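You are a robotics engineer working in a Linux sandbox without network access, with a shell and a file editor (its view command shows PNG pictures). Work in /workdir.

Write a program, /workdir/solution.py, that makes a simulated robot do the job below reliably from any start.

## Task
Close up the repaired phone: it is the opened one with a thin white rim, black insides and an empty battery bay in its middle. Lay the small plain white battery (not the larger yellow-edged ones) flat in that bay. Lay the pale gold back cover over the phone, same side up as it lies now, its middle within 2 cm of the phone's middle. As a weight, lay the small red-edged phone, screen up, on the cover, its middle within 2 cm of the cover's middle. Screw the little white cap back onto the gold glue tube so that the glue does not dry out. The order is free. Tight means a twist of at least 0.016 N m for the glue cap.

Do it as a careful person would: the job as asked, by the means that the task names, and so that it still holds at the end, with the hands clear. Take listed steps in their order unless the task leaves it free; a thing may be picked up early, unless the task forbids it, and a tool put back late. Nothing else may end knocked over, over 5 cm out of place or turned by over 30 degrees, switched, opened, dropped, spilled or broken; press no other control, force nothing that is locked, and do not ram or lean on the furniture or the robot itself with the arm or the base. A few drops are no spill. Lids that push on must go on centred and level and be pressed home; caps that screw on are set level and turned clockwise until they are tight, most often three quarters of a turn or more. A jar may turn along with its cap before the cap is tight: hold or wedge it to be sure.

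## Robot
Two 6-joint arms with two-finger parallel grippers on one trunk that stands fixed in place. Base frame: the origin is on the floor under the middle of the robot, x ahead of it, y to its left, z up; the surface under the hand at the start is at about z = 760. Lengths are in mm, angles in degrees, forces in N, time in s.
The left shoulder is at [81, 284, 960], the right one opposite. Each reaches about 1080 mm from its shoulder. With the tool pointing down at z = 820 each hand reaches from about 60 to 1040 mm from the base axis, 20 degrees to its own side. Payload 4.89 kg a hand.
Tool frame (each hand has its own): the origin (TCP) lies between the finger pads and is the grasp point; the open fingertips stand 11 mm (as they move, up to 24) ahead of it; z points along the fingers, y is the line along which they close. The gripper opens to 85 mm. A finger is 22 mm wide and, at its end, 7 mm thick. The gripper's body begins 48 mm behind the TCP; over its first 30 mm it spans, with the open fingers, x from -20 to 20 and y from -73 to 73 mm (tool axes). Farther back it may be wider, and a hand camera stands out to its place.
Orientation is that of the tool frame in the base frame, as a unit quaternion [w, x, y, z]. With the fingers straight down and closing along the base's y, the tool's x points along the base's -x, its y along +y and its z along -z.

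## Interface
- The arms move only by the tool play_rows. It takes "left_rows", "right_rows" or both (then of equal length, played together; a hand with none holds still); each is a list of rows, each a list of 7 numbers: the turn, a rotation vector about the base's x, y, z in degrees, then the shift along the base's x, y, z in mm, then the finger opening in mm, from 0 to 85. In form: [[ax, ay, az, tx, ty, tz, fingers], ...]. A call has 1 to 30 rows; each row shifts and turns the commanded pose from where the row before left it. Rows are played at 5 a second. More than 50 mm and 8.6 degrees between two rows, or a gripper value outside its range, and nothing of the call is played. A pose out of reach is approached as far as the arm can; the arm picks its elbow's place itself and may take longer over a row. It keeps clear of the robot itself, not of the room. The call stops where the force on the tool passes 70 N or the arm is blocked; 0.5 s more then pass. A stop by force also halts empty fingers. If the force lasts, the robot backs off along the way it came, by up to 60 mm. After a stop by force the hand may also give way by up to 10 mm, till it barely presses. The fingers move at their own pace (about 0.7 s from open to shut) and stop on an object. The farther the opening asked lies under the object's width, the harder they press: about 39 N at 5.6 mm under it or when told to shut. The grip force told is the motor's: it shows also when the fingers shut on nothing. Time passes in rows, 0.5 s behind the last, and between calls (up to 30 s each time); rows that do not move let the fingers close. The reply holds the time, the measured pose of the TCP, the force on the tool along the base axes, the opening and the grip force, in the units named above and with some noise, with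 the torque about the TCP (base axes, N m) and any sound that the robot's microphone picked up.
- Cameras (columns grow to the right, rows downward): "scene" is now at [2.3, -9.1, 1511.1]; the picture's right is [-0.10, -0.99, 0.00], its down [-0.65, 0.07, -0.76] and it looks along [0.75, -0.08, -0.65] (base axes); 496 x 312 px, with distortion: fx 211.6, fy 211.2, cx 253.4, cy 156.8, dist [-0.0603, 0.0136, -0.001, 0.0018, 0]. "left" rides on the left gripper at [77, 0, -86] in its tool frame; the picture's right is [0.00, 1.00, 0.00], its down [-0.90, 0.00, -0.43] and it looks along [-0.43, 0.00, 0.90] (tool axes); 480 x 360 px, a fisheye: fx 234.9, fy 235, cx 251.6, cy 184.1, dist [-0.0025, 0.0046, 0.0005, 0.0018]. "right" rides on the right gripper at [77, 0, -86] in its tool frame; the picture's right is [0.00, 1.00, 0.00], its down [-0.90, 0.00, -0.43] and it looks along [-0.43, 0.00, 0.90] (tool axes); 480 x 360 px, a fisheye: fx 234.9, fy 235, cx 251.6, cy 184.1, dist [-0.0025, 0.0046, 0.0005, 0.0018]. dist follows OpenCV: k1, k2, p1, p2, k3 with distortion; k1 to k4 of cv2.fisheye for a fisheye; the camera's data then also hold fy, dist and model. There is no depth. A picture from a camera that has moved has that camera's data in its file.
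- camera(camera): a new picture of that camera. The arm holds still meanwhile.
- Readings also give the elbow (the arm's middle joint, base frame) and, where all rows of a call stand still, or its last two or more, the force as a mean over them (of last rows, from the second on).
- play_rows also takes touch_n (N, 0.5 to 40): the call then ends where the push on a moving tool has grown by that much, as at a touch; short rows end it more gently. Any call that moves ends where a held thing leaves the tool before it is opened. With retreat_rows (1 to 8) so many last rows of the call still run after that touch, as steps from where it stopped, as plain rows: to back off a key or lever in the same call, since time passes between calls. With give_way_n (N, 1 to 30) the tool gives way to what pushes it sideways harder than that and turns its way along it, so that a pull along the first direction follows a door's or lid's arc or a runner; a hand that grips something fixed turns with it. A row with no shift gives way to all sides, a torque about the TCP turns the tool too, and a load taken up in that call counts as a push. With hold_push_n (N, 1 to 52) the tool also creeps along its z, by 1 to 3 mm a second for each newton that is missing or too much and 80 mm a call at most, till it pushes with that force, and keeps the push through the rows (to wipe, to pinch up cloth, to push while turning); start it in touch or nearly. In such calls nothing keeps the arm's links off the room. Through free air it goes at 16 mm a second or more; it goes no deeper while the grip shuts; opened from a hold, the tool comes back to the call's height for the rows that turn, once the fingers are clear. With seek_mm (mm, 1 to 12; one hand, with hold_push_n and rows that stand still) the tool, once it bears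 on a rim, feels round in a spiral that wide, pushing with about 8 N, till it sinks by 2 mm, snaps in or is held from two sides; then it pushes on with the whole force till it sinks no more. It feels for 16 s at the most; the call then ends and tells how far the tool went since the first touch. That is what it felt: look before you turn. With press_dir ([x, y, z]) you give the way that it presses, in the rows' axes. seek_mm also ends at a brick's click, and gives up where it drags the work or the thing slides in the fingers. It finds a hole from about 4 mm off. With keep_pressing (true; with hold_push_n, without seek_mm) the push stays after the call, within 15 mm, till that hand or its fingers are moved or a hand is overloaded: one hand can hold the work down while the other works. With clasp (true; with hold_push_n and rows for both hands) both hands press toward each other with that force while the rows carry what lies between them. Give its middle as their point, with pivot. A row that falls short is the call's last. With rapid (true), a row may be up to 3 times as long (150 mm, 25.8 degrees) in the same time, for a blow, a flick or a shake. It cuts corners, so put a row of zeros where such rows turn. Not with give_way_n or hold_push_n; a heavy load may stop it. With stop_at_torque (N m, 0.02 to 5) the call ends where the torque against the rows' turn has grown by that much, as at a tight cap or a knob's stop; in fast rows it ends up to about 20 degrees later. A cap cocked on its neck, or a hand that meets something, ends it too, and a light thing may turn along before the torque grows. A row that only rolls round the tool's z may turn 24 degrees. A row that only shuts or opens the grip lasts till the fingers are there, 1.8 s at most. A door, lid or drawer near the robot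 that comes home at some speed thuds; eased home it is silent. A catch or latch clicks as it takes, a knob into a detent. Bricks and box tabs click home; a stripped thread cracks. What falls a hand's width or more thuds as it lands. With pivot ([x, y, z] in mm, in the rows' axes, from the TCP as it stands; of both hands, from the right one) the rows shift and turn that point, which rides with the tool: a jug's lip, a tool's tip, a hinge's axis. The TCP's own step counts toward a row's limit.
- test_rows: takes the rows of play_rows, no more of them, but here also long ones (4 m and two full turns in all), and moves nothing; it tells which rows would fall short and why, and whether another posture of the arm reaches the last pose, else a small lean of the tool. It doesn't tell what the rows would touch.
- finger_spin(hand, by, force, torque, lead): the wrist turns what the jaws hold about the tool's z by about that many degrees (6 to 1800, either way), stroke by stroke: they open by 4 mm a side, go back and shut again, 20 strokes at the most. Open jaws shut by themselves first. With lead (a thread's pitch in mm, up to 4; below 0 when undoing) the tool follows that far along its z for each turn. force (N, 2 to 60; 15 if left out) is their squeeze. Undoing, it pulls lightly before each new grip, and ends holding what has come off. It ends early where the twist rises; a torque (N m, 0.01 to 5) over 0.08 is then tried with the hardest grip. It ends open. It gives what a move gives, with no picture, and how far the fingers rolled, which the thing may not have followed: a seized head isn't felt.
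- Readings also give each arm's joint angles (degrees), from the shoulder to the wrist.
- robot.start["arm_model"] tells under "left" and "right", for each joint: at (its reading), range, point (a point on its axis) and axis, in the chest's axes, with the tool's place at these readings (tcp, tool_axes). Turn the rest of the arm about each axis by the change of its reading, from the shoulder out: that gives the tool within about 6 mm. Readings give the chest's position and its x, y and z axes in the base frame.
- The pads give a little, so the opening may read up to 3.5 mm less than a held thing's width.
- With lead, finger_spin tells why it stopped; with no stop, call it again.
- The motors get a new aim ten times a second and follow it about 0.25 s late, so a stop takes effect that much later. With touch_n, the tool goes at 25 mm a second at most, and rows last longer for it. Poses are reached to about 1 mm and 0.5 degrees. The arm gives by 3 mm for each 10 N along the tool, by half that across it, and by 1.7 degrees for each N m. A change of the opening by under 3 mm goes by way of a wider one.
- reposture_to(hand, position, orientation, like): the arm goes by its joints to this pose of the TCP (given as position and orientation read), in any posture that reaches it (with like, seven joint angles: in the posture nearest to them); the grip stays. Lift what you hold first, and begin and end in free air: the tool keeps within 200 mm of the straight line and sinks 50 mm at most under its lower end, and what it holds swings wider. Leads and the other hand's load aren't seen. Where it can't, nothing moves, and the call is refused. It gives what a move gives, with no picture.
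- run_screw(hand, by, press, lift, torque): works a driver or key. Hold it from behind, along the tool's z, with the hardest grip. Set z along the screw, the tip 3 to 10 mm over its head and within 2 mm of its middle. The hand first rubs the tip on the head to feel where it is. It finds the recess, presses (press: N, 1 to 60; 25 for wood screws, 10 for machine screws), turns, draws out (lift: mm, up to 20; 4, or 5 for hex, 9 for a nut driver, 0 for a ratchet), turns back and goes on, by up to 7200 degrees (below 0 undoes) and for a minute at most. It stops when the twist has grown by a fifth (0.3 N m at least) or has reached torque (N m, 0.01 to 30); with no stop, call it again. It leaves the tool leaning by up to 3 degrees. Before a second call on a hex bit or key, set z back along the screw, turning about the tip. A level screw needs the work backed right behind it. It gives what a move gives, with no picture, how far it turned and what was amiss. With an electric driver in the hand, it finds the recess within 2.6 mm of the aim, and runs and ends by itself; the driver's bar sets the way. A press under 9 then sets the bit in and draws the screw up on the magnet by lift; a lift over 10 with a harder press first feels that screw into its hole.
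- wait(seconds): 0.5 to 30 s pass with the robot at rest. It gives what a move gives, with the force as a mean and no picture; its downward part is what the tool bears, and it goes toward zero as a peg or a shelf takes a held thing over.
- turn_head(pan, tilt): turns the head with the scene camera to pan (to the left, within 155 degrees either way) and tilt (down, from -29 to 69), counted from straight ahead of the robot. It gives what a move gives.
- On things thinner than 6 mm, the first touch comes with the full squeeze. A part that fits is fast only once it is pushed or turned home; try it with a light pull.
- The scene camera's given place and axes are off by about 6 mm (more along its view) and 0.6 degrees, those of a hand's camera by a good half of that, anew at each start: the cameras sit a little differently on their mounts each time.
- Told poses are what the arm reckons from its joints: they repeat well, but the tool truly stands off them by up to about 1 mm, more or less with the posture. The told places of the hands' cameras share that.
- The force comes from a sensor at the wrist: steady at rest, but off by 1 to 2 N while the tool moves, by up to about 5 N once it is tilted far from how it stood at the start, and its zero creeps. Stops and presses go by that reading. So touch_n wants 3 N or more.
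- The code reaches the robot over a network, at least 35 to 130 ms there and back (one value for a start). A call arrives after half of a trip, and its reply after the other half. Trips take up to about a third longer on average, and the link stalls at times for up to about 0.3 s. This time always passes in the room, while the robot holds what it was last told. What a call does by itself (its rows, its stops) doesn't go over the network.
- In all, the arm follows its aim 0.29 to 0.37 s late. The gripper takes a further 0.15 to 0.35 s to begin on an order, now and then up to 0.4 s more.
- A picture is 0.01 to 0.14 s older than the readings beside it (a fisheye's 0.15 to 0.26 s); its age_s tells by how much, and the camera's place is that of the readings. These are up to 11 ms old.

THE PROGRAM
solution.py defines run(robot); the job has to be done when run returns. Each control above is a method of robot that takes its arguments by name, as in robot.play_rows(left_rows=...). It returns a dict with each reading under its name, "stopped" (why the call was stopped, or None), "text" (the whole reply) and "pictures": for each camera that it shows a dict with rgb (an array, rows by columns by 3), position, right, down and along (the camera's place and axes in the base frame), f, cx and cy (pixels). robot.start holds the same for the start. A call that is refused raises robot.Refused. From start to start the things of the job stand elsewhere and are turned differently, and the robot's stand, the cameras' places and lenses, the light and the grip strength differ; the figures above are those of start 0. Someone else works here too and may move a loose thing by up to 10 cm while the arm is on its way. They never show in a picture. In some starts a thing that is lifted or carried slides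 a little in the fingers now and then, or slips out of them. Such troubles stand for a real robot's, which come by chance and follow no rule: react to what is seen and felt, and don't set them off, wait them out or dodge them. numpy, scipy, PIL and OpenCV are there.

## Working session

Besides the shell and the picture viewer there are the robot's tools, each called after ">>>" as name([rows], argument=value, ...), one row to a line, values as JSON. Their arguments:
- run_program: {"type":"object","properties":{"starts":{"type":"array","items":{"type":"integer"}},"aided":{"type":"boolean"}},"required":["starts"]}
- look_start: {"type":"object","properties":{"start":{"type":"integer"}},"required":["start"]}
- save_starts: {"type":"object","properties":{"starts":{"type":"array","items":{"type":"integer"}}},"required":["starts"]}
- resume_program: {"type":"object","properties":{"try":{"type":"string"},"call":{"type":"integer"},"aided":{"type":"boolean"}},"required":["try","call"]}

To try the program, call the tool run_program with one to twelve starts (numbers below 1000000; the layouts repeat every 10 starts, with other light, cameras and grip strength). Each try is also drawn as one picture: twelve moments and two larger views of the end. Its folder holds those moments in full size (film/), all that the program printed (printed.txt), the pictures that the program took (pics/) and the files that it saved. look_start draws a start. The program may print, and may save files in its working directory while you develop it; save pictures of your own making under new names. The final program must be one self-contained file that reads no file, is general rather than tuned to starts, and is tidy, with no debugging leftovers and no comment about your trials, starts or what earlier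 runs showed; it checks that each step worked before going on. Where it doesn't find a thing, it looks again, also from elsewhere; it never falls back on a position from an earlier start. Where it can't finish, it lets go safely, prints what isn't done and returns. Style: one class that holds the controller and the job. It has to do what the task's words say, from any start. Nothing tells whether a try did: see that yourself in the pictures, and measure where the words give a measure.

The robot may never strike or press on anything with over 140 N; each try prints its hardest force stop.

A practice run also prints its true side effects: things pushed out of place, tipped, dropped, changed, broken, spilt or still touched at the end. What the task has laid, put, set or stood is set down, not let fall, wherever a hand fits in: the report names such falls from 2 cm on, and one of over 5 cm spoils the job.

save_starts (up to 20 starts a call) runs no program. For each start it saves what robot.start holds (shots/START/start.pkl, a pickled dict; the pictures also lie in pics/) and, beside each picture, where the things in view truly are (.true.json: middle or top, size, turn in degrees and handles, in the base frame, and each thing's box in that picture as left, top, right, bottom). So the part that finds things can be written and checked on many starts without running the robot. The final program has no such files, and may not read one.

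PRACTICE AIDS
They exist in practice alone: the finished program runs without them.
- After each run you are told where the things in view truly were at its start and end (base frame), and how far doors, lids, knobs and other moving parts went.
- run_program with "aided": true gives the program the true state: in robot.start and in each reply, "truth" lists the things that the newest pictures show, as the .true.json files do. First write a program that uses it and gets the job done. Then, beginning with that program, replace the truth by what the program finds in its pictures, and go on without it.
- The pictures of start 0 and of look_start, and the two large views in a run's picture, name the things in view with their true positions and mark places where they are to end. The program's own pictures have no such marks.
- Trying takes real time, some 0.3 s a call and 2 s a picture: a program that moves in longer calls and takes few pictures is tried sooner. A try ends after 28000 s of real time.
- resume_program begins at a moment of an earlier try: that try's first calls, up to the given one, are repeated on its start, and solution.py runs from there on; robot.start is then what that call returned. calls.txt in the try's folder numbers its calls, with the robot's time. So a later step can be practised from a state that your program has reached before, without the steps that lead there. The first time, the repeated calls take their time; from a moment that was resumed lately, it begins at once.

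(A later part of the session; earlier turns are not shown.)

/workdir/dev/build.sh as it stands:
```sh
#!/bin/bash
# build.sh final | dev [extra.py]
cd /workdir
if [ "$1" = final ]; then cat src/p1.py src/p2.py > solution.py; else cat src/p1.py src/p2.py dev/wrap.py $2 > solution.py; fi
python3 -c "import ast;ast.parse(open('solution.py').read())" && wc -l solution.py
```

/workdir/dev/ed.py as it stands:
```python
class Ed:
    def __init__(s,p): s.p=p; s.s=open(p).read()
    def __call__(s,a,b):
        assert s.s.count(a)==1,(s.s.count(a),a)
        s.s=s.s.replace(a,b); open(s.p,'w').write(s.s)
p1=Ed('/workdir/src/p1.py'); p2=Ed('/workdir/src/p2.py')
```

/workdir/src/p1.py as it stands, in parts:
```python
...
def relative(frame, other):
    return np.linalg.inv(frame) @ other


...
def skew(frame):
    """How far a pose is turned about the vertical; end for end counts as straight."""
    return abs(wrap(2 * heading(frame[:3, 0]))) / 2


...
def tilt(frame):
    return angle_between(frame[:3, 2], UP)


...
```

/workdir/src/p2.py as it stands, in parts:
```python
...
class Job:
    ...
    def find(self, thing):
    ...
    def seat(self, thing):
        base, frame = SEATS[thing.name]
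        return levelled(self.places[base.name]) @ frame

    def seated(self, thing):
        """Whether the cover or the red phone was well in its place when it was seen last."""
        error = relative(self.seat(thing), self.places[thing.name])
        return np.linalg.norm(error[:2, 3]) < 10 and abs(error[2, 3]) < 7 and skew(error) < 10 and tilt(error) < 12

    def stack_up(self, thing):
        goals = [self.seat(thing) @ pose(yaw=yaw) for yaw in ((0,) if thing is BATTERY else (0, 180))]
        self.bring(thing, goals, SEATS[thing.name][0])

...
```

```bash
cd /workdir; cat src/p2.py | sed -n 420,960p
```

```text
            self.grip[hand] = 85.0
            for tool in tools:
                self.move(hand, tool)
                views.append(self.view(hand))
        self.closeups, self.aim = views, spot
        return views

    def inspect(self, thing, guess):
        """Look for a thing from close by, if need be from two sides. Gives a score and its pose.

        A thing that was seen before is the likelier the nearer it is to where it was. What shows
        away from the middle of the pictures only tells where to look next.
        """
        best = 0.0, guess
        for turn in (0, 100, 0):
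            views = self.look_closely(np.r_[guess[:2, 3], max(self.table, corners(thing, guess)[:, 2].min())], turn)
            if not views:
                break
            score, frame = recognise(views, thing, guess, self.levels(thing),
                                     lambda frame: self.support(thing, frame), self.covers(thing))
            if thing.name in self.known:
                score += np.interp(apart(frame, self.places[thing.name]), (4, 8, 130, 200), (0.15, 0, 0, -0.1))
            best = max(best, (score * (apart(frame, guess) < 30), frame), key=SCORE)
            if best[0] > SURE:
                break
            guess = frame if score > 0.3 else guess
        return best

    def guesses(self, thing):
        """Places to look at for a thing: where it was, then round about there, then all over the table."""
        if thing.name in self.places:
            last = self.places[thing.name]
            yield last
            hand, spot = 'left' if last[1, 3] > -115 else 'right', np.r_[last[:2, 3], self.table]
            views = [self.view_of(hand, spot, 260, yaw, 10) for yaw in (-45, 45)]
            yield from self.candidates(thing, views, thing.lies, self.levels(thing))
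        for yaw in (40, -40):
            views = [view for hand in SIDES for view in self.sweep(hand, yaw)]
            yield from self.candidates(thing, views, thing.lies, self.levels(thing))

    def find(self, thing):
        score, frame = 0.0, None
        for guess in self.guesses(thing):
            score, frame = max((score, frame), self.inspect(thing, guess), key=SCORE)
            if score > SURE:
                break
        if score < LIKELY:
            raise Trouble(f'the {thing.name} was not found')
        self.places[thing.name] = frame
        self.known.add(thing.name)
        return frame

    def survey(self):
        """Calibrate the cameras by sight and touch, and see roughly where the things are."""
        views, levels = {}, []
        for hand in SIDES:
            views[hand] = self.calibrate(hand)
            if hand == 'left':
                views[hand] += self.find_borders()
            views[hand] += self.sweep(hand)
        for thing in THINGS.values():
            found = self.candidates(thing, views['left'] + views['right'], thing.lies[:1], self.levels(thing)[:1])
            if found:
                self.places[thing.name] = found[0]
        for hand in reversed(SIDES):
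            level = self.feel_table(hand)
            if abs(level - self.table) < 3.5:
                self.mount[hand] = self.mount[hand] @ calibrate(views[hand], MIDDLE[hand], level, MOUNT + (0,))[0]
                levels.append(level)
        self.table = float(np.mean(levels or self.table))
        return True

    # ----- taking and laying things

    def least_rise(self, thing, take, grasp):
        """How far above a planned grasp the hand has to be for the shutting fingers to clear everything."""
        points = finger_sweep(take, grasp)
        return float(np.max(self.ground(points, self.others(thing)) - points[:, 2])) + 0.3

    def grasp_cost(self, thing, frame, grasp):
        """A grasp is the worse where the fingers lack depth, stand at unlike heights or missed before."""
        take = frame @ grasp.tool
        rise = max(0.0, self.least_rise(thing, take, grasp))
        misses = sum(np.exp(-apart(take, tool) / 15) * abs(take[:3, 1] @ tool[:3, 1])
                     for tool in self.missed.get(thing.name, ()))
        return grasp.cost + 50 * rise / grasp.play + 100 * abs(take[2, 1]) + 40 * misses

    def plan(self, thing, frame, goals, hands=tuple(SIDES)):
        """The best hand, grasp and goal to bring a thing from its pose to one of the goals, or None."""
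        best, least, frame = None, np.inf, steadied(frame)
        costed = [(self.grasp_cost(thing, frame, grasp), grasp) for grasp in grasps(thing, frame)]
        for (cost, grasp), hand, goal in product(sorted(costed, key=SCORE), hands, goals):
            if cost >= least:
                break
            take, lay = frame @ grasp.tool, goal @ grasp.tool
            if self.reaches(hand, take, lay, *(raised(tool, self.table + HOVER) for tool in (take, lay))):
                cost += (abs(spin_between(hand, take, lay)) + abs(arm_at(hand, take).roll)) / 50
                cost += apart(take, self.tool(hand)) / 100 + max(0.0, 8 - self.clearance(hand, take))
                if cost < least:
                    best, least = (hand, grasp, goal), cost
        return best

    def feel_down(self, hand, thing, frame, grasp):
        """Bring the open fingers down beside a thing, feeling for what it rests on.

        Gives the tool pose at which to shut them, and how much higher than planned that is.
        """
        take, normal = frame @ grasp.tool, (frame @ np.linalg.inv(lie_of(thing, frame)[0]))[:3, 2]
        dip = grasp.tips - take[:3, 2] @ normal * (fingertip(grasp.width) - fingertip(grasp.opening))
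        least = self.least_rise(thing, take, grasp)
        above = shifted(take, normal * (max(least, np.ptp(corners(thing, frame) @ normal)) + 7))
        self.travel(hand, raised(above, self.table + HOVER))
        self.grip[hand] = grasp.opening
        self.move(hand, above, step=20, within=0.7)
        touched = self.lower(hand, (self.tool(hand) - take)[:3, 3] @ normal + dip + 3.5, normal)
        felt = (self.tool(hand) - take)[:3, 3] @ normal + dip
        rise = max(felt, -1.5) if touched and felt > least - 2.5 else max(least, -2.0 * (normal[2] < 0.99))
        return shifted(take, normal * rise), rise

    def pick(self, hand, thing, frame, grasp):
        """Take hold of a thing, after a last look at whether it still lies between the fingers."""
        take, rise = self.feel_down(hand, thing, steadied(frame), grasp)
        self.move(hand, take, within=0.5)
        seen, met = fit_about([self.view(hand)], thing, frame, (4, 4, 0.5, 0.5, 0.5, 3), 7, self.covers(thing))
        self.missed.setdefault(thing.name, []).append(take)
        if met < 0.4 or apart(seen, frame) > 4:
            raise Trouble(f'the {thing.name} is not where it was')
        if rise > grasp.play:
            raise Trouble(f'the fingers cannot get down beside the {thing.name}')
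        self.move(hand, shifted(take, (*(seen - frame)[:2, 3], 0)), within=0.7)
        self.fingers(hand, grasp.shut)
        if abs(self.readings[hand + '_opening'] - grasp.width) > (grasp.width - grasp.shut) / 2:
            self.fingers(hand, grasp.opening)
            raise Trouble(f'the fingers missed the {thing.name}')
        inside = relative(self.tool(hand), steadied(seen))
        inside[1, 3] = np.linalg.inv(grasp.tool)[1, 3]  # shutting centres it between the fingers
        self.held[hand] = Hold(thing, inside, grasp)
        del self.places[thing.name], self.missed[thing.name]

    def carry(self, hand, goal):
        """Lift a held thing clear of the others, and only then bring it across to a pose."""
        thing, inside, _ = self.held[hand]
        tool = goal @ np.linalg.inv(inside)
        tops = [corners(*placed)[:, 2].max() for placed in self.others(thing)]
        hang = max(end[2, 3] - corners(thing, end @ inside)[:, 2].min() for end in (self.tool(hand), tool))
        height = max(tops + [self.table + 21]) + LIFT + hang
        self.move(hand, raised(self.tool(hand), height))
        self.travel(hand, tool, height)

    def check_hold(self, hand):
        """Measure how a held thing sits in the fingers. Gives the picture."""
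        hold, view = self.held[hand], self.view(hand)
        if hold.thing is not CAP:
            lengthwise = abs(hold.inside[1, 1]) > 0.5
            slack = (4, 1, 3, 1, 4, 1) if lengthwise else (1, 4, 3, 4, 1, 1)
            frame, met = fit_about([view], hold.thing, self.held_pose(hand), slack, 7)
            if met < 0.4:
                raise Trouble(f'the {hold.thing.name} does not sit well in the fingers')
            self.held[hand] = hold._replace(inside=relative(view.tool, frame))
        return view

    def release(self, hand, depth):
        """Lower a held thing till it touches, let go of it and lift the hand off."""
        self.lower(hand, depth)
        frame, (thing, _, grasp) = self.held_pose(hand), self.held.pop(hand)
        self.places[thing.name] = frame
        self.fingers(hand, min(85, grasp.width + 10))
        self.move(hand, shifted(self.tool(hand), UP * 25), step=10)

    def set_down(self, hand, goal):
        """Set a held thing down at a goal that it is just above."""
        tool = goal @ np.linalg.inv(self.held[hand].inside)
        self.move(hand, raised(tool, self.tool(hand)[2, 3]), shifted(tool, UP * 9), step=15, within=0.5)
        self.release(hand, 35)

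    def bring(self, thing, goals, base=None):
        """Take a thing and lay it at one of the goals, or else where it can be taken anew from any side."""
        frame = self.places[thing.name]
        plan = self.plan(thing, frame, goals)
        if plan is None:
            rest = lie_of(thing, frame)[0]
            plan, base = self.plan(thing, frame, [spot @ rest for spot in self.free_spots(thing, BETWEEN)]), None
        if plan is None:
            raise Trouble(f'the {thing.name} is out of reach')
        hand, grasp, goal = plan
        self.pick(hand, thing, frame, grasp)
        self.lay(hand, goal, base)

    def lay(self, hand, goal, base=None):
        """Carry a held thing to its goal and set it down; `base` is the thing that it is to lie on."""
        thing = self.held[hand].thing
        aside = 75 if thing is COVER and base is not None else 0  # from right above it hides the phone
        self.carry(hand, shifted(goal, (0, aside, LIFT + 3)))
        view = self.check_hold(hand)
        if base is not None:
            before, covers = self.places[base.name], self.covers(base) + [(thing, self.held_pose(hand))]
            now, met = fit([view], base, before, (2, 2, 0.3, 0.3, 0.3, 1), covers, reach=3.0)
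            if met < 0.35:
                raise Trouble(f'the {base.name} is not where it was')
            self.places[base.name] = now
            goal = levelled(now) @ relative(levelled(before), goal)
        self.set_down(hand, goal)

    def let_go(self):
        """Lay down whatever is held and lift the hands clear."""
        if apart(self.tool('left'), self.tool('right')) < 170:
            self.withdraw(min(SIDES, key=lambda hand: self.tool(hand)[2, 2]))
        for hand in sorted(self.held, key=lambda hand: self.held[hand].thing is TUBE):
            thing, inside, _ = self.held[hand]
            if thing is TUBE:
                self.lay_tube(hand)
                continue
            tools = [spot @ lie_of(thing, self.held_pose(hand))[0] @ np.linalg.inv(inside)
                     for spot in self.free_spots(thing, self.tool(hand)[:3, 3])]
            tool = min(tools, key=lambda tool: abs(spin_between(hand, self.tool(hand), tool))
                       + 360 * (not self.reaches(hand, tool)))
            self.carry(hand, shifted(tool @ inside, UP * LIFT))
            self.set_down(hand, tool @ inside)
        for hand in SIDES:
            self.move(hand, raised(self.tool(hand), self.table + HOVER))

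    # ----- the phone

    def seat(self, thing):
        base, frame = SEATS[thing.name]
        return levelled(self.places[base.name]) @ frame

    def seated(self, thing):
        """Whether the cover or the red phone was well in its place when it was seen last."""
        error = relative(self.seat(thing), self.places[thing.name])
        return np.linalg.norm(error[:2, 3]) < 10 and abs(error[2, 3]) < 7 and skew(error) < 10 and tilt(error) < 12

    def stack_up(self, thing):
        goals = [self.seat(thing) @ pose(yaw=yaw) for yaw in ((0,) if thing is BATTERY else (0, 180))]
        self.bring(thing, goals, SEATS[thing.name][0])

    def set_aside(self, thing):
        self.bring(thing, self.free_spots(thing, self.places[thing.name][:3, 3]))

    def push_battery(self, side, wall, overhang, across):
        """With one finger just over the phone, push the battery off the rim on one side of its bay.

        Tells whether a hand could get there.
        """
        outward = self.seat(BATTERY) @ pose(yaw=side)
        height = OPENED_PHONE.hollow[2] + 1.5 + fingertip(85)
        ways = [[outward @ downward((x - 85 / 2, across, height), yaw) for x in (wall + overhang + 5, wall - 1.5)]
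                for yaw in (90, -90)]
        options = [(abs(spin_between(hand, self.tool(hand), way[0])) + 400 * (hand == 'right'), hand, way)
                   for hand, way in product(SIDES, ways)
                   if self.reaches(hand, *way, raised(way[0], self.table + HOVER))]
        if not options:
            return False
        self.pushed.append(side)
        _, hand, (start, end) = min(options, key=SCORE)
        self.travel(hand, raised(start, self.table + HOVER))
        self.grip[hand] = 85.0
        self.move(hand, shifted(start, UP * 12), step=20, within=0.7)
        rise = self.tool(hand)[2, 3] - start[2, 3] + 1.2 if self.lower(hand, 15) else 0.0
        if rise > 2.5:
            raise Trouble('the finger cannot get down beside the battery')
        self.move(hand, shifted(start, UP * rise), within=0.5)
        self.move(hand, shifted(end, UP * rise), step=2.0, within=0.7)
        self.move(hand, shifted(end, UP * 25), step=10)
        return True

    def fit_battery(self):
        """Check that the battery lies flat in its bay, or work toward that. Tells whether it did."""
        self.find(OPENED_PHONE)
        error = relative(self.seat(BATTERY), self.find(BATTERY))
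        sides = []
        for side, wall in zip((0, 90, 180, 270), OPENED_PHONE.hollow[1] * 2):
            points = corners(BATTERY, pose(yaw=-side) @ error)
            reach, across = points[points[:, 0].argmax(), :2]
            across = np.interp(skew(error), (2, 5), (points[:, 1].mean(), 0.55 * across))
            sides.append((reach - wall - (1.3 if side in self.pushed else -0.3), side, wall, reach - wall, across))
        near = np.abs(error[:2, 3]).max() < 26 and skew(error) < 25 and tilt(error) < 9
        if near and max(sides)[0] < 0:
            return True
        if not (near and len(self.pushed) < 6 and self.push_battery(*max(sides)[1:])):
            self.pushed.clear()
            self.stack_up(BATTERY)
        return False

    def close_phone(self):
        """Check the stack and mend its lowest fault. Tells whether there was none."""
        while self.fallen:
            self.find(self.fallen.pop())
        if self.lies_on(RED_PHONE, COVER) or self.lies_on(RED_PHONE, OPENED_PHONE):
            self.find(RED_PHONE)
            score, frame = self.inspect(COVER, self.places[COVER.name]) if self.battery_in else (0, None)
            if score > LIKELY:
                self.places[COVER.name] = frame
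            if score <= LIKELY or not self.seated(COVER):
                self.set_aside(RED_PHONE)
            elif self.seated(RED_PHONE):
                return True
            else:
                self.stack_up(RED_PHONE)
        elif self.lies_on(COVER, OPENED_PHONE):
            self.find(COVER)
            if not self.battery_in:
                self.set_aside(COVER)
            elif self.seated(COVER):
                self.find(RED_PHONE)
                self.stack_up(RED_PHONE)
            else:
                self.stack_up(COVER)
        else:
            self.battery_in = False
            self.battery_in = self.fit_battery()
            if self.battery_in:
                self.find(COVER)
                self.stack_up(COVER)
        return False

    # ----- the glue

    def stand_tube(self, hand):
        """Hold the tube upright, well inside the table, with the hand pointing back toward the robot."""
        at, yaw = np.array([self.table_edge[0, 3] + 175, 50 * SIDES[hand], self.table + 100]), 50 * SIDES[hand]
        self.carry(hand, downward(at - UP * 55, yaw) @ self.held[hand].inside)
        self.check_hold(hand)
        tool = downward(at, yaw, 90)
        axis = (tool @ self.held[hand].inside)[:3, 0]
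        tool[:3, :3] = Rotation.from_rotvec(np.cross(axis, UP)).as_matrix() @ tool[:3, :3]
        self.move(hand, tool)
        self.check_hold(hand)

    def lay_tube(self, hand):
        """Lay the held tube back where it came from."""
        tool = self.tool(hand)
        if tool[2, 2] > -0.8:
            self.move(hand, downward((*tool[:2, 3], self.table + 55), yaw_of(tool)))
        goal = self.tube_home @ lie_of(TUBE, self.held_pose(hand))[0]
        self.carry(hand, shifted(goal, UP * LIFT))
        self.set_down(hand, goal)

    def withdraw(self, hand):
        """Lift a hand off the upright tube and take it aside."""
        if hand not in self.held:
            self.fingers(hand, 30)
        self.move(hand, raised(self.tool(hand), self.table + 195), step=15)
        self.move(hand, downward((540, 280 * SIDES[hand], self.tool(hand)[2, 3]), 90))

    def find_neck(self, hand, holder, yaw):
        """Where the rim of the closed cap belongs on the upright tube, seen from above."""
        guess, views = pose((self.held_pose(holder) @ NECK)[:3, 3]), []
        above = downward(guess[:3, 3] + UP * 58, yaw)
        self.move(hand, downward((*self.tool(hand)[:2, 3], above[2, 3]), yaw))
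        for x in (-70, -40):
            self.move(hand, above @ pose((x, 0, 0)))
            views.append(self.view(hand))
        tip = NOZZLE if hand in self.held else CAP_ON_TUBE
        neck, met = fit_about(views, tip, guess, (4, 4, 1, 0.3, 0.3, 0.3), 4)
        if met < 0.4:
            raise Trouble(f'the {tip.name} was not found on the upright tube')
        return pose(neck[:3, 3])

    def seat_cap(self, hand, closed):
        """Lower the held cap over the nozzle. If it stands on the needle, try a little to the side."""
        for offset in ((0, 0), (2, 0), (-2, 0), (0, 2), (0, -2), (4, 0), (-4, 0)):
            self.move(hand, shifted(closed @ pose((*offset, 0)), UP * 26), step=15, within=0.4)
            if self.lower(hand, 32) and self.tool(hand)[2, 3] < closed[2, 3] + 9:
                return
            self.move(hand, raised(self.tool(hand), closed[2, 3] + 26), step=10)
        raise Trouble('the cap does not go onto the neck')

    def grip_cap(self, hand, closed):
        """Take hold of the cap that sits on the upright tube."""
        self.grip[hand] = 30.0
        self.move(hand, shifted(closed, UP * 26), step=15, within=0.4)
        if self.lower(hand, 24):
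            raise Trouble('the fingers cannot get down beside the glue cap')
        self.fingers(hand, 6)
        if self.readings[hand + '_opening'] < 8:
            raise Trouble('the fingers missed the glue cap')

    def tighten(self, hand, holder):
        """Start the cap on its thread, then turn it till it stands still against the twist twice in a row.

        The tube is held much harder than the cap, so that it cannot turn along.
        """
        self.fingers(holder, 12)
        self.play(hand, [(0, 0, -8, 0, 0, 0)] * 23, hold_push_n=2.5)
        self.held.pop(hand, None)
        self.places.pop(CAP.name, None)
        stands = 0
        for _ in range(8):
            stopped = self.call(self.robot.finger_spin, hand=hand, by=540, force=10, torque=0.03, lead=1)
            stands = stands + 1 if 'twist' in stopped and abs(self.readings['fingers rolled']) < 15 else 0
            if stands == 2:
                self.cap_tight = True
                return
        raise Trouble('the cap does not get tight')

    def turn_tube(self, hand, holder):
        """Turn the upright tube by its cap, so that its label is on top when it lies again."""
        self.fingers(hand, 20)
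        self.move(hand, self.tool(hand) @ pose(yaw=arm_at(hand, self.tool(hand)).roll - 90), within=0.5)
        self.fingers(hand, 6)
        grasp = grasps(TUBE, pose())[0]
        turn = heading(self.held_pose(holder)[:3, 2]) - heading(-self.tool(holder)[:3, 2])
        self.held = {hand: Hold(TUBE, relative(self.tool(hand), self.held_pose(holder)), grasp)}
        self.fingers(holder, grasp.opening)
        self.move(hand, self.tool(hand) @ pose(yaw=turn), within=1.0)
        self.move(holder, self.held_pose(hand) @ grasp.tool @ pose((0, 0, 1.5)), step=5, within=0.7)
        self.fingers(holder, grasp.shut)
        self.held = {holder: Hold(TUBE, relative(self.tool(holder), self.held_pose(hand)), grasp)}

    def screw_on(self, hand, holder, on_back):
        """With the tube upright in one hand, close it with the other."""
        yaw = yaw_of(self.tool(holder)) + 130
        neck = self.find_neck(hand, holder, yaw)
        if hand in self.held:
            closed = downward((0, 0, 0), yaw)
            self.seat_cap(hand, shifted(closed, (neck - closed @ self.held[hand].inside)[:3, 3]))
        else:
            self.grip_cap(hand, neck @ pose(yaw=yaw) @ grasps(CAP, neck)[0].tool)
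        if not self.cap_tight:
            self.tighten(hand, holder)
        if on_back:
            self.turn_tube(hand, holder)
        self.withdraw(hand)

    def tip_over(self, tube):
        """Tip a tube that rests on its side over, by a push against the raised corner of its crimp."""
        corner = apply(tube, (-42, 13 * np.sign(tube[2, 1]), 1))
        way = unit(tube[:3, 2] * (1, 1, 0)) * (-1 if tilt(tube) < 90 else 1)
        starts = [downward(corner - 22 * way + UP * (fingertip(0) - 6), yaw) for yaw in (0, 90, -90)]
        hand, start = max(product(SIDES, starts), key=lambda option: self.reaches(*option))
        self.travel(hand, raised(start, self.table + HOVER))
        self.fingers(hand, 0)
        self.move(hand, start, step=20)
        self.move(hand, shifted(start, 28 * way), step=4)
        self.move(hand, raised(self.tool(hand), self.table + HOVER), step=20)

    def is_capped(self, tube):
        """Whether the cap is seen on the neck of the lying tube."""
        views = self.look_closely(np.r_[tube[:2, 3], self.table], 0)
        cap, met = fit(views, CAP, tube @ NECK, (2, 2, 1, 3, 3, 3), reach=3.0)
        return met * np.mean([zone_score(view, CAP_ON_TUBE, cap) for view in views]) > 0.3

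    def return_tube(self):
        """Check that the tube lies where it was taken from, or bring it there. Tells whether it did."""
        tube, home = self.find(TUBE), self.tube_home
        if home is None or (apart(tube, home) < 20 and angle_between(tube[:3, 0], home[:3, 0]) < 18):
            return True
        self.bring(TUBE, [home @ lie_of(TUBE, tube)[0]])
        return False

    def close_glue(self):
        """Check that the tube is closed and lies as it did, or work toward that. Tells whether it did."""
        tube = self.find(TUBE)
        if abs(tube[2, 1]) > 0.55:
            self.tip_over(tube)
            return False
        on_back, capped = tilt(tube) > 90, self.is_capped(tube)
        self.cap_tight &= capped
        if self.cap_tight and not on_back:
            return self.return_tube()
        home = self.tube_home
        if home is None:
            home = pose((*tube[:2, 3], self.table), heading(tube[:3, 0]))
        goals = [home @ lie_of(TUBE, tube)[0]]
        plan = self.plan(TUBE, tube, goals, ['left']) or self.plan(TUBE, tube, goals, ['right'])
        if plan is None:
            self.tube_home = home
            self.bring(TUBE, goals)
            return False
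        holder, hand = plan[0], OTHER[plan[0]]
        if not capped and not self.take_cap(hand):
            return False
        self.pick(holder, TUBE, tube, plan[1])
        self.tube_home = home
        self.stand_tube(holder)
        self.screw_on(hand, holder, on_back)
        self.lay_tube(holder)
        return False

    def take_cap(self, hand):
        """Take the cap and hold it ready, or first stand it where this hand can. Tells whether it is held."""
        cap, x = self.find(CAP), self.table_edge[0, 3] + 200
        ready = [pose((x, 260 * SIDES[hand], self.table + 33), yaw) for yaw in range(0, 360, 30)]
        plan = self.plan(CAP, cap, ready, [hand]) if tilt(cap) < 45 else None
        if plan is None:
            self.bring(CAP, self.free_spots(CAP, BETWEEN if tilt(cap) < 45 else cap[:3, 3]))
            return False
        self.pick(hand, CAP, cap, plan[1])
        self.carry(hand, plan[2])
        return True

    # ----- all of it

    def rest(self):
        for hand in SIDES:
            self.park(hand)
        return True

    def recover(self):
        """Get the hands empty and clear. If nothing else works, set things down where the hands are."""
        for attempt in range(6):
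            try:
                for hand in list(self.held) if attempt >= 3 else ():
                    self.release(hand, 200)
                return self.let_go()
            except Trouble as trouble:
                print(f'While letting go, {trouble}.')

    def achieve(self, step):
        """Repeat a step, each time with empty hands, till it tells that its aim is met."""
        troubles = Counter()
        for _ in range(60):
            try:
                if self.held:
                    self.let_go()
                if step():
                    return True
            except (Trouble, ValueError) as trouble:  # the latter from a fit that has nothing to go by
                print(f'{str(trouble).capitalize()}.')
                self.recover()
                troubles[str(trouble)] += not isinstance(trouble, Slip)
                if troubles[str(trouble)] == 5:
                    break
        return False

    def run(self):
        stacked = capped = False
        if self.achieve(self.survey):
            stacked = self.achieve(self.close_phone)
            capped = self.achieve(self.close_glue)
            if not capped:
                self.achieve(self.return_tube)
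            stacked = self.achieve(self.close_phone)
        self.achieve(self.rest)
        undone = ['closing and weighting the phone'] * (not stacked) + ['capping the glue tube'] * (not capped)
        print(f'Not done: {"; ".join(undone)}.' if undone else 'All done.')


def run(robot):
    Job(robot).run()
```

```bash
cd /workdir/dev && cp ../src/p1.py p1_v6.py && cp ../src/p2.py p2_v6.py && python3 - <<'E'
from ed import *
p2('''    def seated(self, thing):
        """Whether the cover or the red phone was well in its place when it was seen last."""
        error = relative(self.seat(thing), self.places[thing.name])
        return np.linalg.norm(error[:2, 3]) < 10 and abs(error[2, 3]) < 7 and skew(error) < 10 and tilt(error) < 12
''','''    def seated(self, thing, within=10.0):
        """Whether the cover or the red phone was well in its place when it was seen last."""
        error = relative(self.seat(thing), self.places[thing.name])
        return np.hypot(*error[:2, 3]) < within and abs(error[2, 3]) < 7 and skew(error) < 10 and tilt(error) < 12
''')
p2('''        while self.fallen:
            self.find(self.fallen.pop())
''','''        while self.fallen:
            thing = self.fallen.pop()
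            self.find(thing)
            if self.battery_in and self.seated(thing) and not self.seated(thing, within=3):
                self.stack_up(thing)  # it fell close to its place, and may rest on a rim
''')
E
cd .. && dev/build.sh dev && awk 'length>120' src/*.py | wc -l; sed -n 1,330p src/p1.py
```

```text
1653 solution.py
0
"""Close up the repaired phone and screw the cap back onto the glue tube.

Lengths are in mm and angles in degrees. A pose is a 4 x 4 matrix in the base frame. A thing's own
frame has its origin under its middle, x along its length and z up as it normally lies.
"""
from collections import Counter, namedtuple
from itertools import product
from operator import itemgetter

import cv2
import numpy as np
from scipy.optimize import least_squares
from scipy.spatial.transform import Rotation

AHEAD, UP = np.array([1.0, 0.0, 0.0]), np.array([0.0, 0.0, 1.0])
CAMERA_AT, CAMERA_ALONG = np.array([77.0, 0.0, -86.0]), np.array([-0.43, 0.0, 0.903])  # in the tool frame
SCORE = itemgetter(0)  # of a pair of a score and what has earned it


# ---------------------------------------------------------------------------------------- poses

def pose(at=(0, 0, 0), yaw=0.0, pitch=0.0, roll=0.0):
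    out = np.eye(4)
    out[:3, :3] = Rotation.from_euler('ZYX', [yaw, pitch, roll], degrees=True).as_matrix()
    out[:3, 3] = at
    return out


def downward(at, yaw=0.0, pitch=0.0):
    """A tool pose with the fingers down. At yaw 0 the camera is on the robot's side."""
    return pose(at, yaw, 180.0 + pitch)


def shifted(frame, by):
    return pose(by) @ frame


def apply(frame, points):
    return np.asarray(points, float) @ frame[:3, :3].T + frame[:3, 3]


def relative(frame, other):
    return np.linalg.inv(frame) @ other


def heading(vector):
    return float(np.degrees(np.arctan2(vector[1], vector[0])))


def wrap(angle):
    return (angle + 180.0) % 360.0 - 180.0


def skew(frame):
    """How far a pose is turned about the vertical; end for end counts as straight."""
    return abs(wrap(2 * heading(frame[:3, 0]))) / 2


def angle_between(a, b):
    return float(np.degrees(np.arccos(np.clip(np.dot(a, b), -1.0, 1.0))))


def tilt(frame):
    return angle_between(frame[:3, 2], UP)


def apart(a, b):
    """Level distance between the origins of two poses."""
    return float(np.linalg.norm(a[:2, 3] - b[:2, 3]))


def levelled(frame):
    return pose(frame[:3, 3], heading(frame[:3, 0]))


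def unit(vectors):
    return vectors / (np.linalg.norm(vectors, axis=-1, keepdims=True) + 1e-9)


def fingertip(opening):
    """How far the fingertips stand ahead of the TCP: they swing on links of 57 mm."""
    return np.sqrt(57.0 ** 2 - (opening / 2 - 6.0) ** 2) - 33.0


# --------------------------------------------------------------------- what the things look like

# Colour classes as ranges of lightness, red less green, and green less blue (see colour_map).
COLOURS = {
    'white': ((125, 999), (-8, 11), (-12, 6)),
    'beige': ((85, 999), (0, 22), (5, 25)),
    'pale': ((85, 999), (-4, 22), (-4, 25)),
    'dark': ((0, 100), (-12, 24), (-16, 20)),
    'grey': ((0, 999), (-10, 22), (-14, 18)),
    'gold': ((45, 999), (3, 70), (22, 115)),
    'blue': ((20, 150), (-14, 24), (-60, -7)),
    'reddish': ((20, 999), (24, 999), (-60, 110)),
    'red': ((30, 999), (85, 999), (-45, 15)),
}

# How red, green and blue change across an edge, outward. ANY stands for an unknown background.
ANY = (0.0, 0.0, 0.0)
LIGHTER, DARKER = (0.58, 0.58, 0.58), (-0.58, -0.58, -0.58)
YELLOWER, BLUER = (0.5, 0.3, -0.8), (-0.5, -0.3, 0.8)
REDDER, PALER = (0.82, -0.41, -0.41), (0.3, 0.5, 0.8)

# An edge point shows while the cosine between its `facing` and the way to the camera is in range.
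ALWAYS, FACING, SQUARELY, GRAZING, AVERTED = (-2, 2), (0, 2), (0.45, 2), (-0.1, 0.1), (-2, 0)

# lies: the ways in which it can rest, each as its pose on a surface and the colour zones on show;
# hollow: the middle, the half sizes and the depth of a recess in its top; sway: how far it may be
# turned out of such a way of resting, about its axes.
Thing = namedtuple('Thing', 'name size lies edges hollow sway', defaults=[((0, 0), (0, 0), 0), (10, 10, 10)])


def zone(colour, z, *boxes):
    """Sample points of one colour, in boxes (x0, x1, y0, y1) at height z."""
    def spread(low, high):
        return np.linspace(low, high, int(min(5, 1 + (high - low) // 3)))
    return colour, np.array([(x, y, z) for x0, x1, y0, y1 in boxes
                             for x in spread(x0, x1) for y in spread(y0, y1)], float)


def frame_boxes(x, y):
    return (-x, x, y, y), (-x, x, -y, -y), (x, x, -y, y), (-x, -x, -y, y)


def edge_rows(points, tangent, outward, facing, shown, change):
    """Edge points, one row each: place, tangent, outward, facing, range shown, colour change, reach."""
    parts = (points, tangent, outward, facing, shown, change, [np.inf])
    return np.hstack([np.broadcast_to(p, (len(points), np.shape(p)[-1])) for p in parts])


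def faint(edges):
    """Edges beside a stronger one: they are sought only once the pose is nearly known."""
    return np.column_stack([edges[:, :-1], np.full(len(edges), 1.5)])


def line(a, b, change, shown=ALWAYS, facing=None):
    """An edge from a to b; outward is to the right of that way."""
    a, b = np.array(a, float), np.array(b, float)
    count = max(3, int(np.linalg.norm(b - a) / 2.5))
    along = unit(b - a)
    outward = unit(np.cross(along, UP))
    points = a + np.outer((np.arange(count) + 0.5) / count, b - a)
    return edge_rows(points, along, outward, outward if facing is None else facing, shown, change)


def box(x0, x1, y0, y1, z, change, shown=ALWAYS, corner=1.0):
    c = corner
    return np.vstack([line((x0 + c, y0, z), (x1 - c, y0, z), change, shown),
                      line((x1, y0 + c, z), (x1, y1 - c, z), change, shown),
                      line((x1 - c, y1, z), (x0 + c, y1, z), change, shown),
                      line((x0, y1 - c, z), (x0, y0 + c, z), change, shown)])


def spokes(axis, count):
    first = unit(np.cross(axis, (0.0, 1.0, 0.0)))
    turn = np.arange(count)[:, None] * 2 * np.pi / count
    return np.cos(turn) * first + np.sin(turn) * np.cross(axis, first)


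def ring(centre, radius, change, shown=ALWAYS, facing=None, count=24):
    """A level round edge; outward is away from its middle."""
    out = spokes(UP, count)
    return edge_rows(centre + radius * out, np.cross(UP, out), out, out if facing is None else facing,
                     shown, change)


def band(centre, radius, change, axis):
    """The border of a band round a cylinder; outward is along the axis."""
    out = spokes(axis, 32)
    return edge_rows(centre + radius * out, np.cross(axis, out), axis, out, SQUARELY, change)


def flanks(a, b, radius_a, radius_b, change):
    """The outline of a cone between two points of its axis. Radii along x, y and z make an end oval."""
    a, b = np.array(a, float), np.array(b, float)
    out = spokes(unit(b - a), 32)
    ends = [centre + radius * unit(radius * out) for centre, radius in ((a, radius_a), (b, radius_b))]
    along = unit(ends[1] - ends[0])
    facing = unit(out - along * np.sum(out * along, axis=1, keepdims=True))
    shares = np.linspace(0, 1, max(3, int(np.linalg.norm(b - a) / 2)))
    return np.vstack([edge_rows(ends[0] + s * (ends[1] - ends[0]), along, out, facing, GRAZING, change)
                      for s in shares])


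def rolled(roll):
    """A way for the tube to rest on the cloth when it has rolled onto its side or its back."""
    pitch = np.interp(abs(roll), (65, 125, 163), (5, -3, -8))
    rest = pose((0, 0, 8.6 + 0.4 * pitch), 0, pitch, roll) @ pose((0, 0, -9))
    side, top = np.sin(np.radians(roll)), np.cos(np.radians(roll))
    return rest, [
        zone('blue', 9 + 8 * top, (23, 23, 8 * side - 3, 8 * side + 3)),
        zone('gold', 5 + 4 * min(0, top), (-20, -6, 11 * side, 11 * side)),
        zone('gold', 8 + 8 * min(0, top), (0, 16, 10 * side, 10 * side)),
        zone('grey', 9, (34, 37, 0, 0)),
        *(('vivid', apply(np.linalg.inv(rest), zone('vivid', 0, (-30, 30, y, y))[1])) for y in (-22, 22)),
        *([zone('blue', 1, (-34.5, -34.5, -9, 9))] if abs(roll) > 150 else [])]


BATTERY = Thing('battery', (64, 58, 4), [(pose(), [
    zone('white', 4, (-27, 22, -24, 24)),
    zone('gold', 4, (29.5, 29.5, -14, 25)),
    zone('white', 4, (-28, -28, -25, 25), (-28, 22, -25, -25), (-28, 22, 25, 25)),
    zone('edge', 4, *frame_boxes(32, 29)),
])], np.vstack([
    box(-32, 31.6, -28.8, 28.8, 4, ANY, AVERTED), box(-32, 31.4, -28.8, 28.8, 0, ANY, FACING),
    line((27.7, -26, 4), (27.7, 26, 4), YELLOWER), faint(ring((33, -22.6, 4), 2.1, LIGHTER)),
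]))

COVER = Thing('back cover', (140, 73, 6), [(pose(), [
    zone('pale', 1, (-30, 16, -26, 26)),
    zone('dark', 1, (-55.5, -55.5, -16, 16)),
    zone('beige', 1, (24, 50, -27, 27), (-47, -39, -27, 27), (62, 62, -8, 27)),
    zone('edge', 6, *frame_boxes(70, 36.5)),
])], np.vstack([
    box(-70, 70, -36.5, 36.5, 3, ANY, FACING, 9), faint(box(-70, 70, -36.5, 36.5, 6, ANY, AVERTED, 9)),
    box(-67.7, 67.7, -34.2, 34.2, 2.5, DARKER, (-2, -0.14), 9), box(-59.4, -52, -21.4, 21.4, 1, LIGHTER),
    ring((58.5, -19.5, 1), 4, ANY, count=12),
]), ((0, 0), (67.7, 34.2), 5))

RED_PHONE = Thing('red phone', (114, 62, 10), [(pose(), [
    zone('grey', 10, (-48, 48, -23, 23)),
    zone('dark', 10, *frame_boxes(50, 24.5)),
    zone('reddish', 10, *frame_boxes(57, 31)),
    zone('edge', 10, *frame_boxes(55, 29)),
])], np.vstack([
    box(-55, 55, -29, 29, 10, REDDER), faint(box(-43.5, 47, -25.3, 25.3, 10, DARKER)),
    faint(line((49.6, -5, 10), (49.6, 5, 10), LIGHTER)), faint(line((51.8, -5, 10), (51.8, 5, 10), DARKER)),
]))

OPENED_PHONE = Thing('opened phone', (148, 75, 7), [(pose(), [
    zone('grey', 7, (-48, 4, 0, 18)),
    zone('dark', 7, (19, 31, -28, 28), (36, 56, -26, -13), (36, 48, 13, 28)),
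    zone('beige', 7, (42, 48, -2, 4)),
    zone('dark', 7, (-68, -57, -25, 2)),
    zone('edge', 7, *frame_boxes(72, 35.5)),
])], np.vstack([
    line((18, -35.3, 7), (64, -35.3, 7), LIGHTER), line((64, 35.3, 7), (18, 35.3, 7), LIGHTER),
    line((-66, -35.3, 7), (-54, -35.3, 7), LIGHTER), line((-54, 35.3, 7), (-66, 35.3, 7), LIGHTER),
    line((72, -27, 7), (72, 27, 7), LIGHTER), line((-52.5, -33, 7), (-52.5, 33, 7), LIGHTER),
    box(-68, -57, 7.5, 22.5, 7, DARKER), ring((45, 0.7, 7), 8, DARKER, count=12),
]), ((-18.8, -1), (34, 32), 3))

TUBE = Thing('glue tube', (94, 24, 18), [(pose(), [
    zone('blue', 2.5, (-34.5, -34.5, -9, 9)),
    zone('white', 1.5, (-43, -43, -9, 9)),
    zone('gold', 5, (-27, -27, -9, 9)),
    zone('pale', 15, (-10, 14, -5.5, -5.5), (-10, 14, 5.5, 5.5)),
    zone('blue', 16.5, (23, 23, -5, 5)),
]), *map(rolled, (65, 125, 163, 180, -163, -125, -65))], np.vstack([
    line((-46.7, 12, 1), (-46.7, -12, 1), ANY), line((-39.1, -11, 1), (-39.1, 11, 1), DARKER),
    line((-46, -13.4, 1), (-32, -13, 1), ANY), line((-32, 13, 1), (-46, 13.4, 1), ANY),
    line((-30.2, -9, 3.3), (-30.2, 9, 3.3), YELLOWER, SQUARELY, UP),
    line((-30.2, -9, 0), (-30.2, 9, 0), YELLOWER, SQUARELY, -UP),
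    line((-23.8, -6, 6.6), (-23.8, 6, 6.6), PALER, SQUARELY, UP),
    line((-5, 7.6, 12.8), (16, 7, 14.3), PALER, SQUARELY, (0, 0.5, 0.87)),
    line((16, -7, 14.3), (-5, -7.6, 12.8), PALER, SQUARELY, (0, -0.5, 0.87)),
    band((20.4, 0, 9), 8.8, BLUER, AHEAD), band((25.7, 0, 9), 8.8, YELLOWER, AHEAD),
    flanks((-28, 0, 3), (-9, 0, 6.6), (0, 12.6, 2.7), (0, 11.5, 5.6), ANY),
    flanks((-7, 0, 6.9), (11, 0, 8.7), (0, 11.4, 5.9), (0, 10.3, 8.2), ANY),
    flanks((13, 0, 8.8), (25, 0, 9), (0, 10.2, 8.4), 9.2, ANY), flanks((31, 0, 9), (34, 0, 9), 3.1, 3.1, LIGHTER),
]), sway=(25, 10, 10))

# The tube's shoulder and neck as seen from its tip. The origin is where the cap's rim comes to rest.
NOZZLE = Thing('nozzle', (19, 19, 17), [], np.vstack([
    ring((0, 0, -3.7), 9.1, ANY, count=32),
    ring((0, 0, 0.5), 3.2, LIGHTER, FACING), ring((0, 0, 4), 3.2, LIGHTER, AVERTED),
]))

CAP = Thing('glue cap', (12, 12, 21), [(pose(), [
    zone('white', 21, (-1.5, 1.5, -1.5, 1.5)),
    zone('vivid', 21, *frame_boxes(21, 21)),
    zone('edge', 21, *frame_boxes(4.2, 4.2)),
]), (pose((-10, 0, 6), pitch=93.4), [
    ('white', np.array([(-4, y, z) for y in (-1.5, 1.5) for z in (3, 8, 13, 18)], float)),
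    ('vivid', np.array([(0, y, z) for y in (-11, 11) for z in (0, 7, 14, 21)], float)),
    ('vivid', np.array([(0, y, z) for y in (-4, 0, 4) for z in (-7, 28)], float)),
    ('edge', np.array([(0, y, z) for y in (-5.5, 5.5) for z in (3, 8, 13, 18)], float)),
])], np.vstack([
    ring((0, 0, 21), 4.2, DARKER, SQUARELY, UP), ring((0, 0, 21), 4.2, ANY, FACING),
    ring((0, 0, 0), 6, ANY, FACING),
    flanks((0, 0, 1), (0, 0, 8), 6, 5.7, ANY), flanks((0, 0, 13), (0, 0, 20), 4.6, 4.2, ANY),
]), sway=(1, 1, 1))

# The cap on the tube: its colours from the side, and its edges and the shoulder's as seen from its tip.
CAP_ON_TUBE = CAP._replace(
    lies=[(pose(), [zone('pale', z, (-2.5, 2.5, -2.5, 2.5)) for z in (3, 11, 19)])],
    edges=np.vstack([ring((0, 0, -3.7), 9.1, ANY, count=32), ring((0, 0, 0), 6, ANY, FACING),
                     ring((0, 0, 21), 4.5, DARKER)]))


# ------------------------------------------------------------------------------------- pictures

# rgb and colour: the picture; eye: the camera's true pose; lens: focal lengths, centre, distortion;
# tool: the pose of the hand that carries the camera.
View = namedtuple('View', 'rgb colour eye lens tool opening')


def colour_map(rgb):
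    total = rgb.sum(axis=2) + 30.0
    return np.dstack([rgb.mean(axis=2), 300 * (rgb[..., 0] - rgb[..., 1]) / total,
                      300 * (rgb[..., 1] - rgb[..., 2]) / total])


def make_view(picture, tool, opening):
    eye = np.eye(4)
    axes = np.array([picture['right'], picture['down'], picture['along']], float).T
    eye[:3, :3] = Rotation.from_matrix(axes).as_matrix()
    eye[:3, 3] = picture['position']
    lens = (np.array([picture['f'], picture['fy']]), np.array([picture['cx'], picture['cy']]),
            np.r_[np.asarray(picture['dist'], float)[3::-1], 1.0])
    rgb = cv2.GaussianBlur(np.asarray(picture['rgb'], np.float32), (0, 0), 0.6)
    return View(rgb, colour_map(rgb), eye, lens, tool, opening)


def nudge(six):
    """The pose for a shift and a rotation vector."""
    out = np.eye(4)
    out[:3, :3] = Rotation.from_rotvec(six[3:6], degrees=True).as_matrix()
    out[:3, 3] = six[:3]
    return out


def project(view, points):
    focal, centre, bend = view.lens
    q = (points - view.eye[:3, 3]) @ view.eye[:3, :3]
    off = np.hypot(q[..., 0], q[..., 1]) + 1e-9
    angle = np.arctan2(off, q[..., 2])
    return q[..., :2] * (angle * np.polyval(bend, angle ** 2) / off)[..., None] * focal + centre
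```

>>> run_program(starts=[98,62,91,100])

```text
start 98: the program ran to its end; ended at 485 s after 213 calls; force stops 0; side effects: none; picture: runs/031_start98/film.png
truly, at the start (base frame, mm): spare battery middle [514.0, 352.0, 762.0], turned 34.0 degrees; battery bay top [805.0, 126.0, 776.0], turned -90.0 degrees; back cover middle [529.0, -122.0, 763.0], turned -90.0 degrees; opened phone middle [824.0, 127.0, 776.0], turned -90.0 degrees; phone middle [424.0, 80.0, 765.0], turned -90.0 degrees; glue tube middle [669.0, -103.0, 769.0], turned -45.0 degrees; glue cap middle [670.0, -230.0, 771.0], turned -90.0 degrees; wallet flap middle [889.0, -305.0, 773.0], turned to 0.0 degrees (shut 178.0, open 0.0); bit wallet middle [895.0, -202.0, 778.0], turned -93.0 degrees; speaker module middle [761.0, 127.0, 778.0], turned -90.0 degrees; screwdriver middle [799.0, 225.0, 775.0], turned -155.0 degrees; opening strip middle [829.0, -31.0, 772.0], turned -85.0 degrees; tweezer leg middle [839.0, 17.0, 776.0], turned to -0.0 degrees (shut 0.0, open 3.0); screw dish middle [665.0, -575.0, 767.0], turned -90.0 degrees; pointed spudger middle [880.0, -3.0, 775.0], turned -81.0 degrees; dust brush middle [902.0, -12.0, 775.0], turned -82.0 degrees
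truly, at the end (base frame, mm): battery bay top [805.0, 126.0, 776.0], turned -90.0 degrees; back cover middle [824.0, 126.0, 783.0], turned -90.0 degrees; opened phone middle [824.0, 127.0, 776.0], turned -90.0 degrees; phone middle [824.0, 127.0, 786.0], turned -89.0 degrees; glue tube middle [667.0, -104.0, 769.0], turned -44.0 degrees; screw dish middle [665.0, -575.0, 767.0], turned -90.0 degrees; swivel cap middle [774.0, 279.0, 775.0], turned to 0.0 degrees (shut 0.0, open 360.0); screwdriver middle [799.0, 225.0, 775.0], turned -155.0 degrees; temperature dial middle [763.0, -678.0, 790.0], turned to 0.0 degrees (shut 0.0, open 120.0); speaker module middle [761.0, 127.0, 778.0], turned -90.0 degrees; glue cap middle [695.0, -75.0, 769.0], turned 136.0 degrees
truly, parts that move: wallet flap turns from 178 (shut) to 0 (open) degrees: 0 at the start, 0 to 0 on the way, 0 at the end; tweezer leg turns from 0 (shut) to 3 (open) degrees: -0 at the start, -0 to -0 on the way, -0 at the end; temperature dial turns from 0 (shut) to 120 (open) degrees: 0 at the start, 0 to 0 on the way, 0 at the end; swivel cap turns from 0 (shut) to 360 (open) degrees: 0 at the start, 0 to 0 on the way, 0 at the end; power key slides from 0 (shut) to 1 (open) mm: -0 at the start, -0 to -0 on the way, -0 at the end
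The battery slipped out of the fingers.
The back cover slipped out of the fingers.
All done.
calls 214 t 485.0 cpu 47

start 62: the program ran to its end; ended at 483 s after 210 calls; force stops 0; side effects: none; picture: runs/031_start62/film.png
truly, at the start (base frame, mm): spare battery middle [516.0, 179.0, 762.0], turned 9.0 degrees; battery bay top [905.0, 126.0, 776.0], turned -90.0 degrees; back cover middle [654.0, 228.0, 763.0], turned -90.0 degrees; opened phone middle [924.0, 127.0, 776.0], turned -90.0 degrees; phone middle [515.0, -4.0, 765.0], turned -90.0 degrees; glue tube middle [769.0, -103.0, 769.0], turned -45.0 degrees; glue cap middle [770.0, -230.0, 771.0], turned -90.0 degrees; screwdriver middle [899.0, 225.0, 775.0], turned -155.0 degrees; speaker module middle [861.0, 127.0, 778.0], turned -90.0 degrees
truly, at the end (base frame, mm): battery bay top [905.0, 126.0, 776.0], turned -90.0 degrees; back cover middle [924.0, 126.0, 783.0], turned -90.0 degrees; opened phone middle [924.0, 127.0, 776.0], turned -90.0 degrees; phone middle [925.0, 126.0, 786.0], turned -90.0 degrees; glue tube middle [764.0, -107.0, 769.0], turned -46.0 degrees; screw dish middle [765.0, -575.0, 767.0], turned -90.0 degrees; swivel cap middle [874.0, 279.0, 775.0], turned to 0.0 degrees (shut 0.0, open 360.0)
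truly, parts that move: tweezer leg turns from 0 (shut) to 3 (open) degrees: -0 at the start, -0 to -0 on the way, -0 at the end; swivel cap turns from 0 (shut) to 360 (open) degrees: 0 at the start, 0 to 0 on the way, 0 at the end; wallet flap turns from 178 (shut) to 0 (open) degrees: 0 at the start, 0 to 0 on the way, 0 at the end; power key slides from 0 (shut) to 1 (open) mm: -0 at the start, -0 to -0 on the way, -0 at the end
The battery is not where it was.
All done.
calls 211 t 483.2 cpu 46

start 91: the program ran to its end; ended at 495 s after 223 calls; force stops 0; side effects: none; picture: runs/031_start91/film.png
truly, at the start (base frame, mm): spare battery middle [600.0, 332.0, 762.0], turned 108.0 degrees; battery bay top [855.0, 126.0, 776.0], turned -90.0 degrees; back cover middle [493.0, 68.0, 763.0], turned -90.0 degrees; opened phone middle [874.0, 127.0, 776.0], turned -90.0 degrees; phone middle [586.0, -61.0, 765.0], turned -90.0 degrees; glue tube middle [719.0, -103.0, 769.0], turned -45.0 degrees; glue cap middle [720.0, -230.0, 771.0], turned -90.0 degrees; screwdriver middle [849.0, 225.0, 775.0], turned -155.0 degrees; speaker module middle [811.0, 127.0, 778.0], turned -90.0 degrees; board cover middle [918.0, 127.0, 778.0], turned -90.0 degrees; backless phone middle [978.0, 301.0, 783.0], turned -87.0 degrees; long phone frame middle [977.0, 299.0, 775.0], turned -85.0 degrees; nylon spudger middle [979.0, 256.0, 774.0], turned -87.0 degrees; tweezer leg middle [889.0, 17.0, 776.0], turned to -0.0 degrees (shut 0.0, open 3.0); pry lever middle [993.0, 218.0, 774.0], turned -97.0 degrees; pry stick middle [989.0, 232.0, 773.0], turned -94.0 degrees
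truly, at the end (base frame, mm): battery bay top [856.0, 126.0, 776.0], turned -90.0 degrees; back cover middle [875.0, 127.0, 783.0], turned -90.0 degrees; opened phone middle [875.0, 127.0, 776.0], turned -90.0 degrees; phone middle [874.0, 127.0, 786.0], turned -89.0 degrees; glue tube middle [716.0, -106.0, 769.0], turned -45.0 degrees; screw dish middle [715.0, -575.0, 767.0], turned -90.0 degrees; swivel cap middle [824.0, 279.0, 775.0], turned to 0.0 degrees (shut 0.0, open 360.0); screwdriver middle [849.0, 225.0, 775.0], turned -155.0 degrees
truly, parts that move: tweezer leg turns from 0 (shut) to 3 (open) degrees: -0 at the start, -0 to -0 on the way, -0 at the end; swivel cap turns from 0 (shut) to 360 (open) degrees: 0 at the start, -0.1 to 0 on the way, 0 at the end; wallet flap turns from 178 (shut) to 0 (open) degrees: 0 at the start, 0 to 0 on the way, 0 at the end; clamp jaw turns from 0 (shut) to 20 (open) degrees: -0.2 at the start, -0.2 to -0.2 on the way, -0.2 at the end; power key slides from 0 (shut) to 1 (open) mm: -0 at the start, -0 to -0 on the way, -0 at the end
The battery slipped out of the fingers.
The back cover slipped out of the fingers.
All done.
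calls 224 t 495.0 cpu 48

start 100: the program ran to its end; ended at 873 s after 402 calls; force stops 0; side effects: none; picture: runs/031_start100/film.png
truly, at the start (base frame, mm): spare battery middle [585.0, 361.0, 762.0], turned 72.0 degrees; battery bay top [855.0, 226.0, 776.0], turned -90.0 degrees; back cover middle [721.0, 244.0, 763.0], turned -90.0 degrees; opened phone middle [874.0, 227.0, 776.0], turned -90.0 degrees; phone middle [545.0, -22.0, 765.0], turned -90.0 degrees; glue tube middle [719.0, -3.0, 769.0], turned -45.0 degrees; glue cap middle [720.0, -130.0, 771.0], turned -90.0 degrees; speaker module middle [811.0, 227.0, 778.0], turned -90.0 degrees; screwdriver middle [849.0, 325.0, 775.0], turned -155.0 degrees; board cover middle [918.0, 227.0, 778.0], turned -90.0 degrees
truly, at the end (base frame, mm): battery bay top [855.0, 226.0, 776.0], turned -90.0 degrees; back cover middle [874.0, 226.0, 783.0], turned -91.0 degrees; opened phone middle [874.0, 227.0, 776.0], turned -90.0 degrees; phone middle [875.0, 226.0, 786.0], turned -90.0 degrees; glue tube middle [720.0, -2.0, 769.0], turned -46.0 degrees; screw dish middle [715.0, -475.0, 767.0], turned -90.0 degrees; swivel cap middle [824.0, 379.0, 775.0], turned to 0.0 degrees (shut 0.0, open 360.0); screwdriver middle [849.0, 325.0, 775.0], turned -155.0 degrees; temperature dial middle [813.0, -578.0, 790.0], turned to 0.0 degrees (shut 0.0, open 120.0)
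truly, parts that move: temperature dial turns from 0 (shut) to 120 (open) degrees: 0 at the start, 0 to 0 on the way, 0 at the end; warming plate switch turns from -12 (shut) to 12 (open) degrees: -12 at the start, -12 to -12 on the way, -12 at the end; tweezer leg turns from 0 (shut) to 3 (open) degrees: -0 at the start, -0 to -0 on the way, -0 at the end; swivel cap turns from 0 (shut) to 360 (open) degrees: 0 at the start, 0 to 0 on the way, 0 at the end; wallet flap turns from 178 (shut) to 0 (open) degrees: 0 at the start, 0 to 0 on the way, 0 at the end; power key slides from 0 (shut) to 1 (open) mm: -0 at the start, -0 to -0 on the way, -0 at the end
The battery slipped out of the fingers.
The glue cap slipped out of the fingers.
The glue cap slipped out of the fingers.
The glue cap slipped out of the fingers.
All done.
calls 403 t 872.6 cpu 80
```

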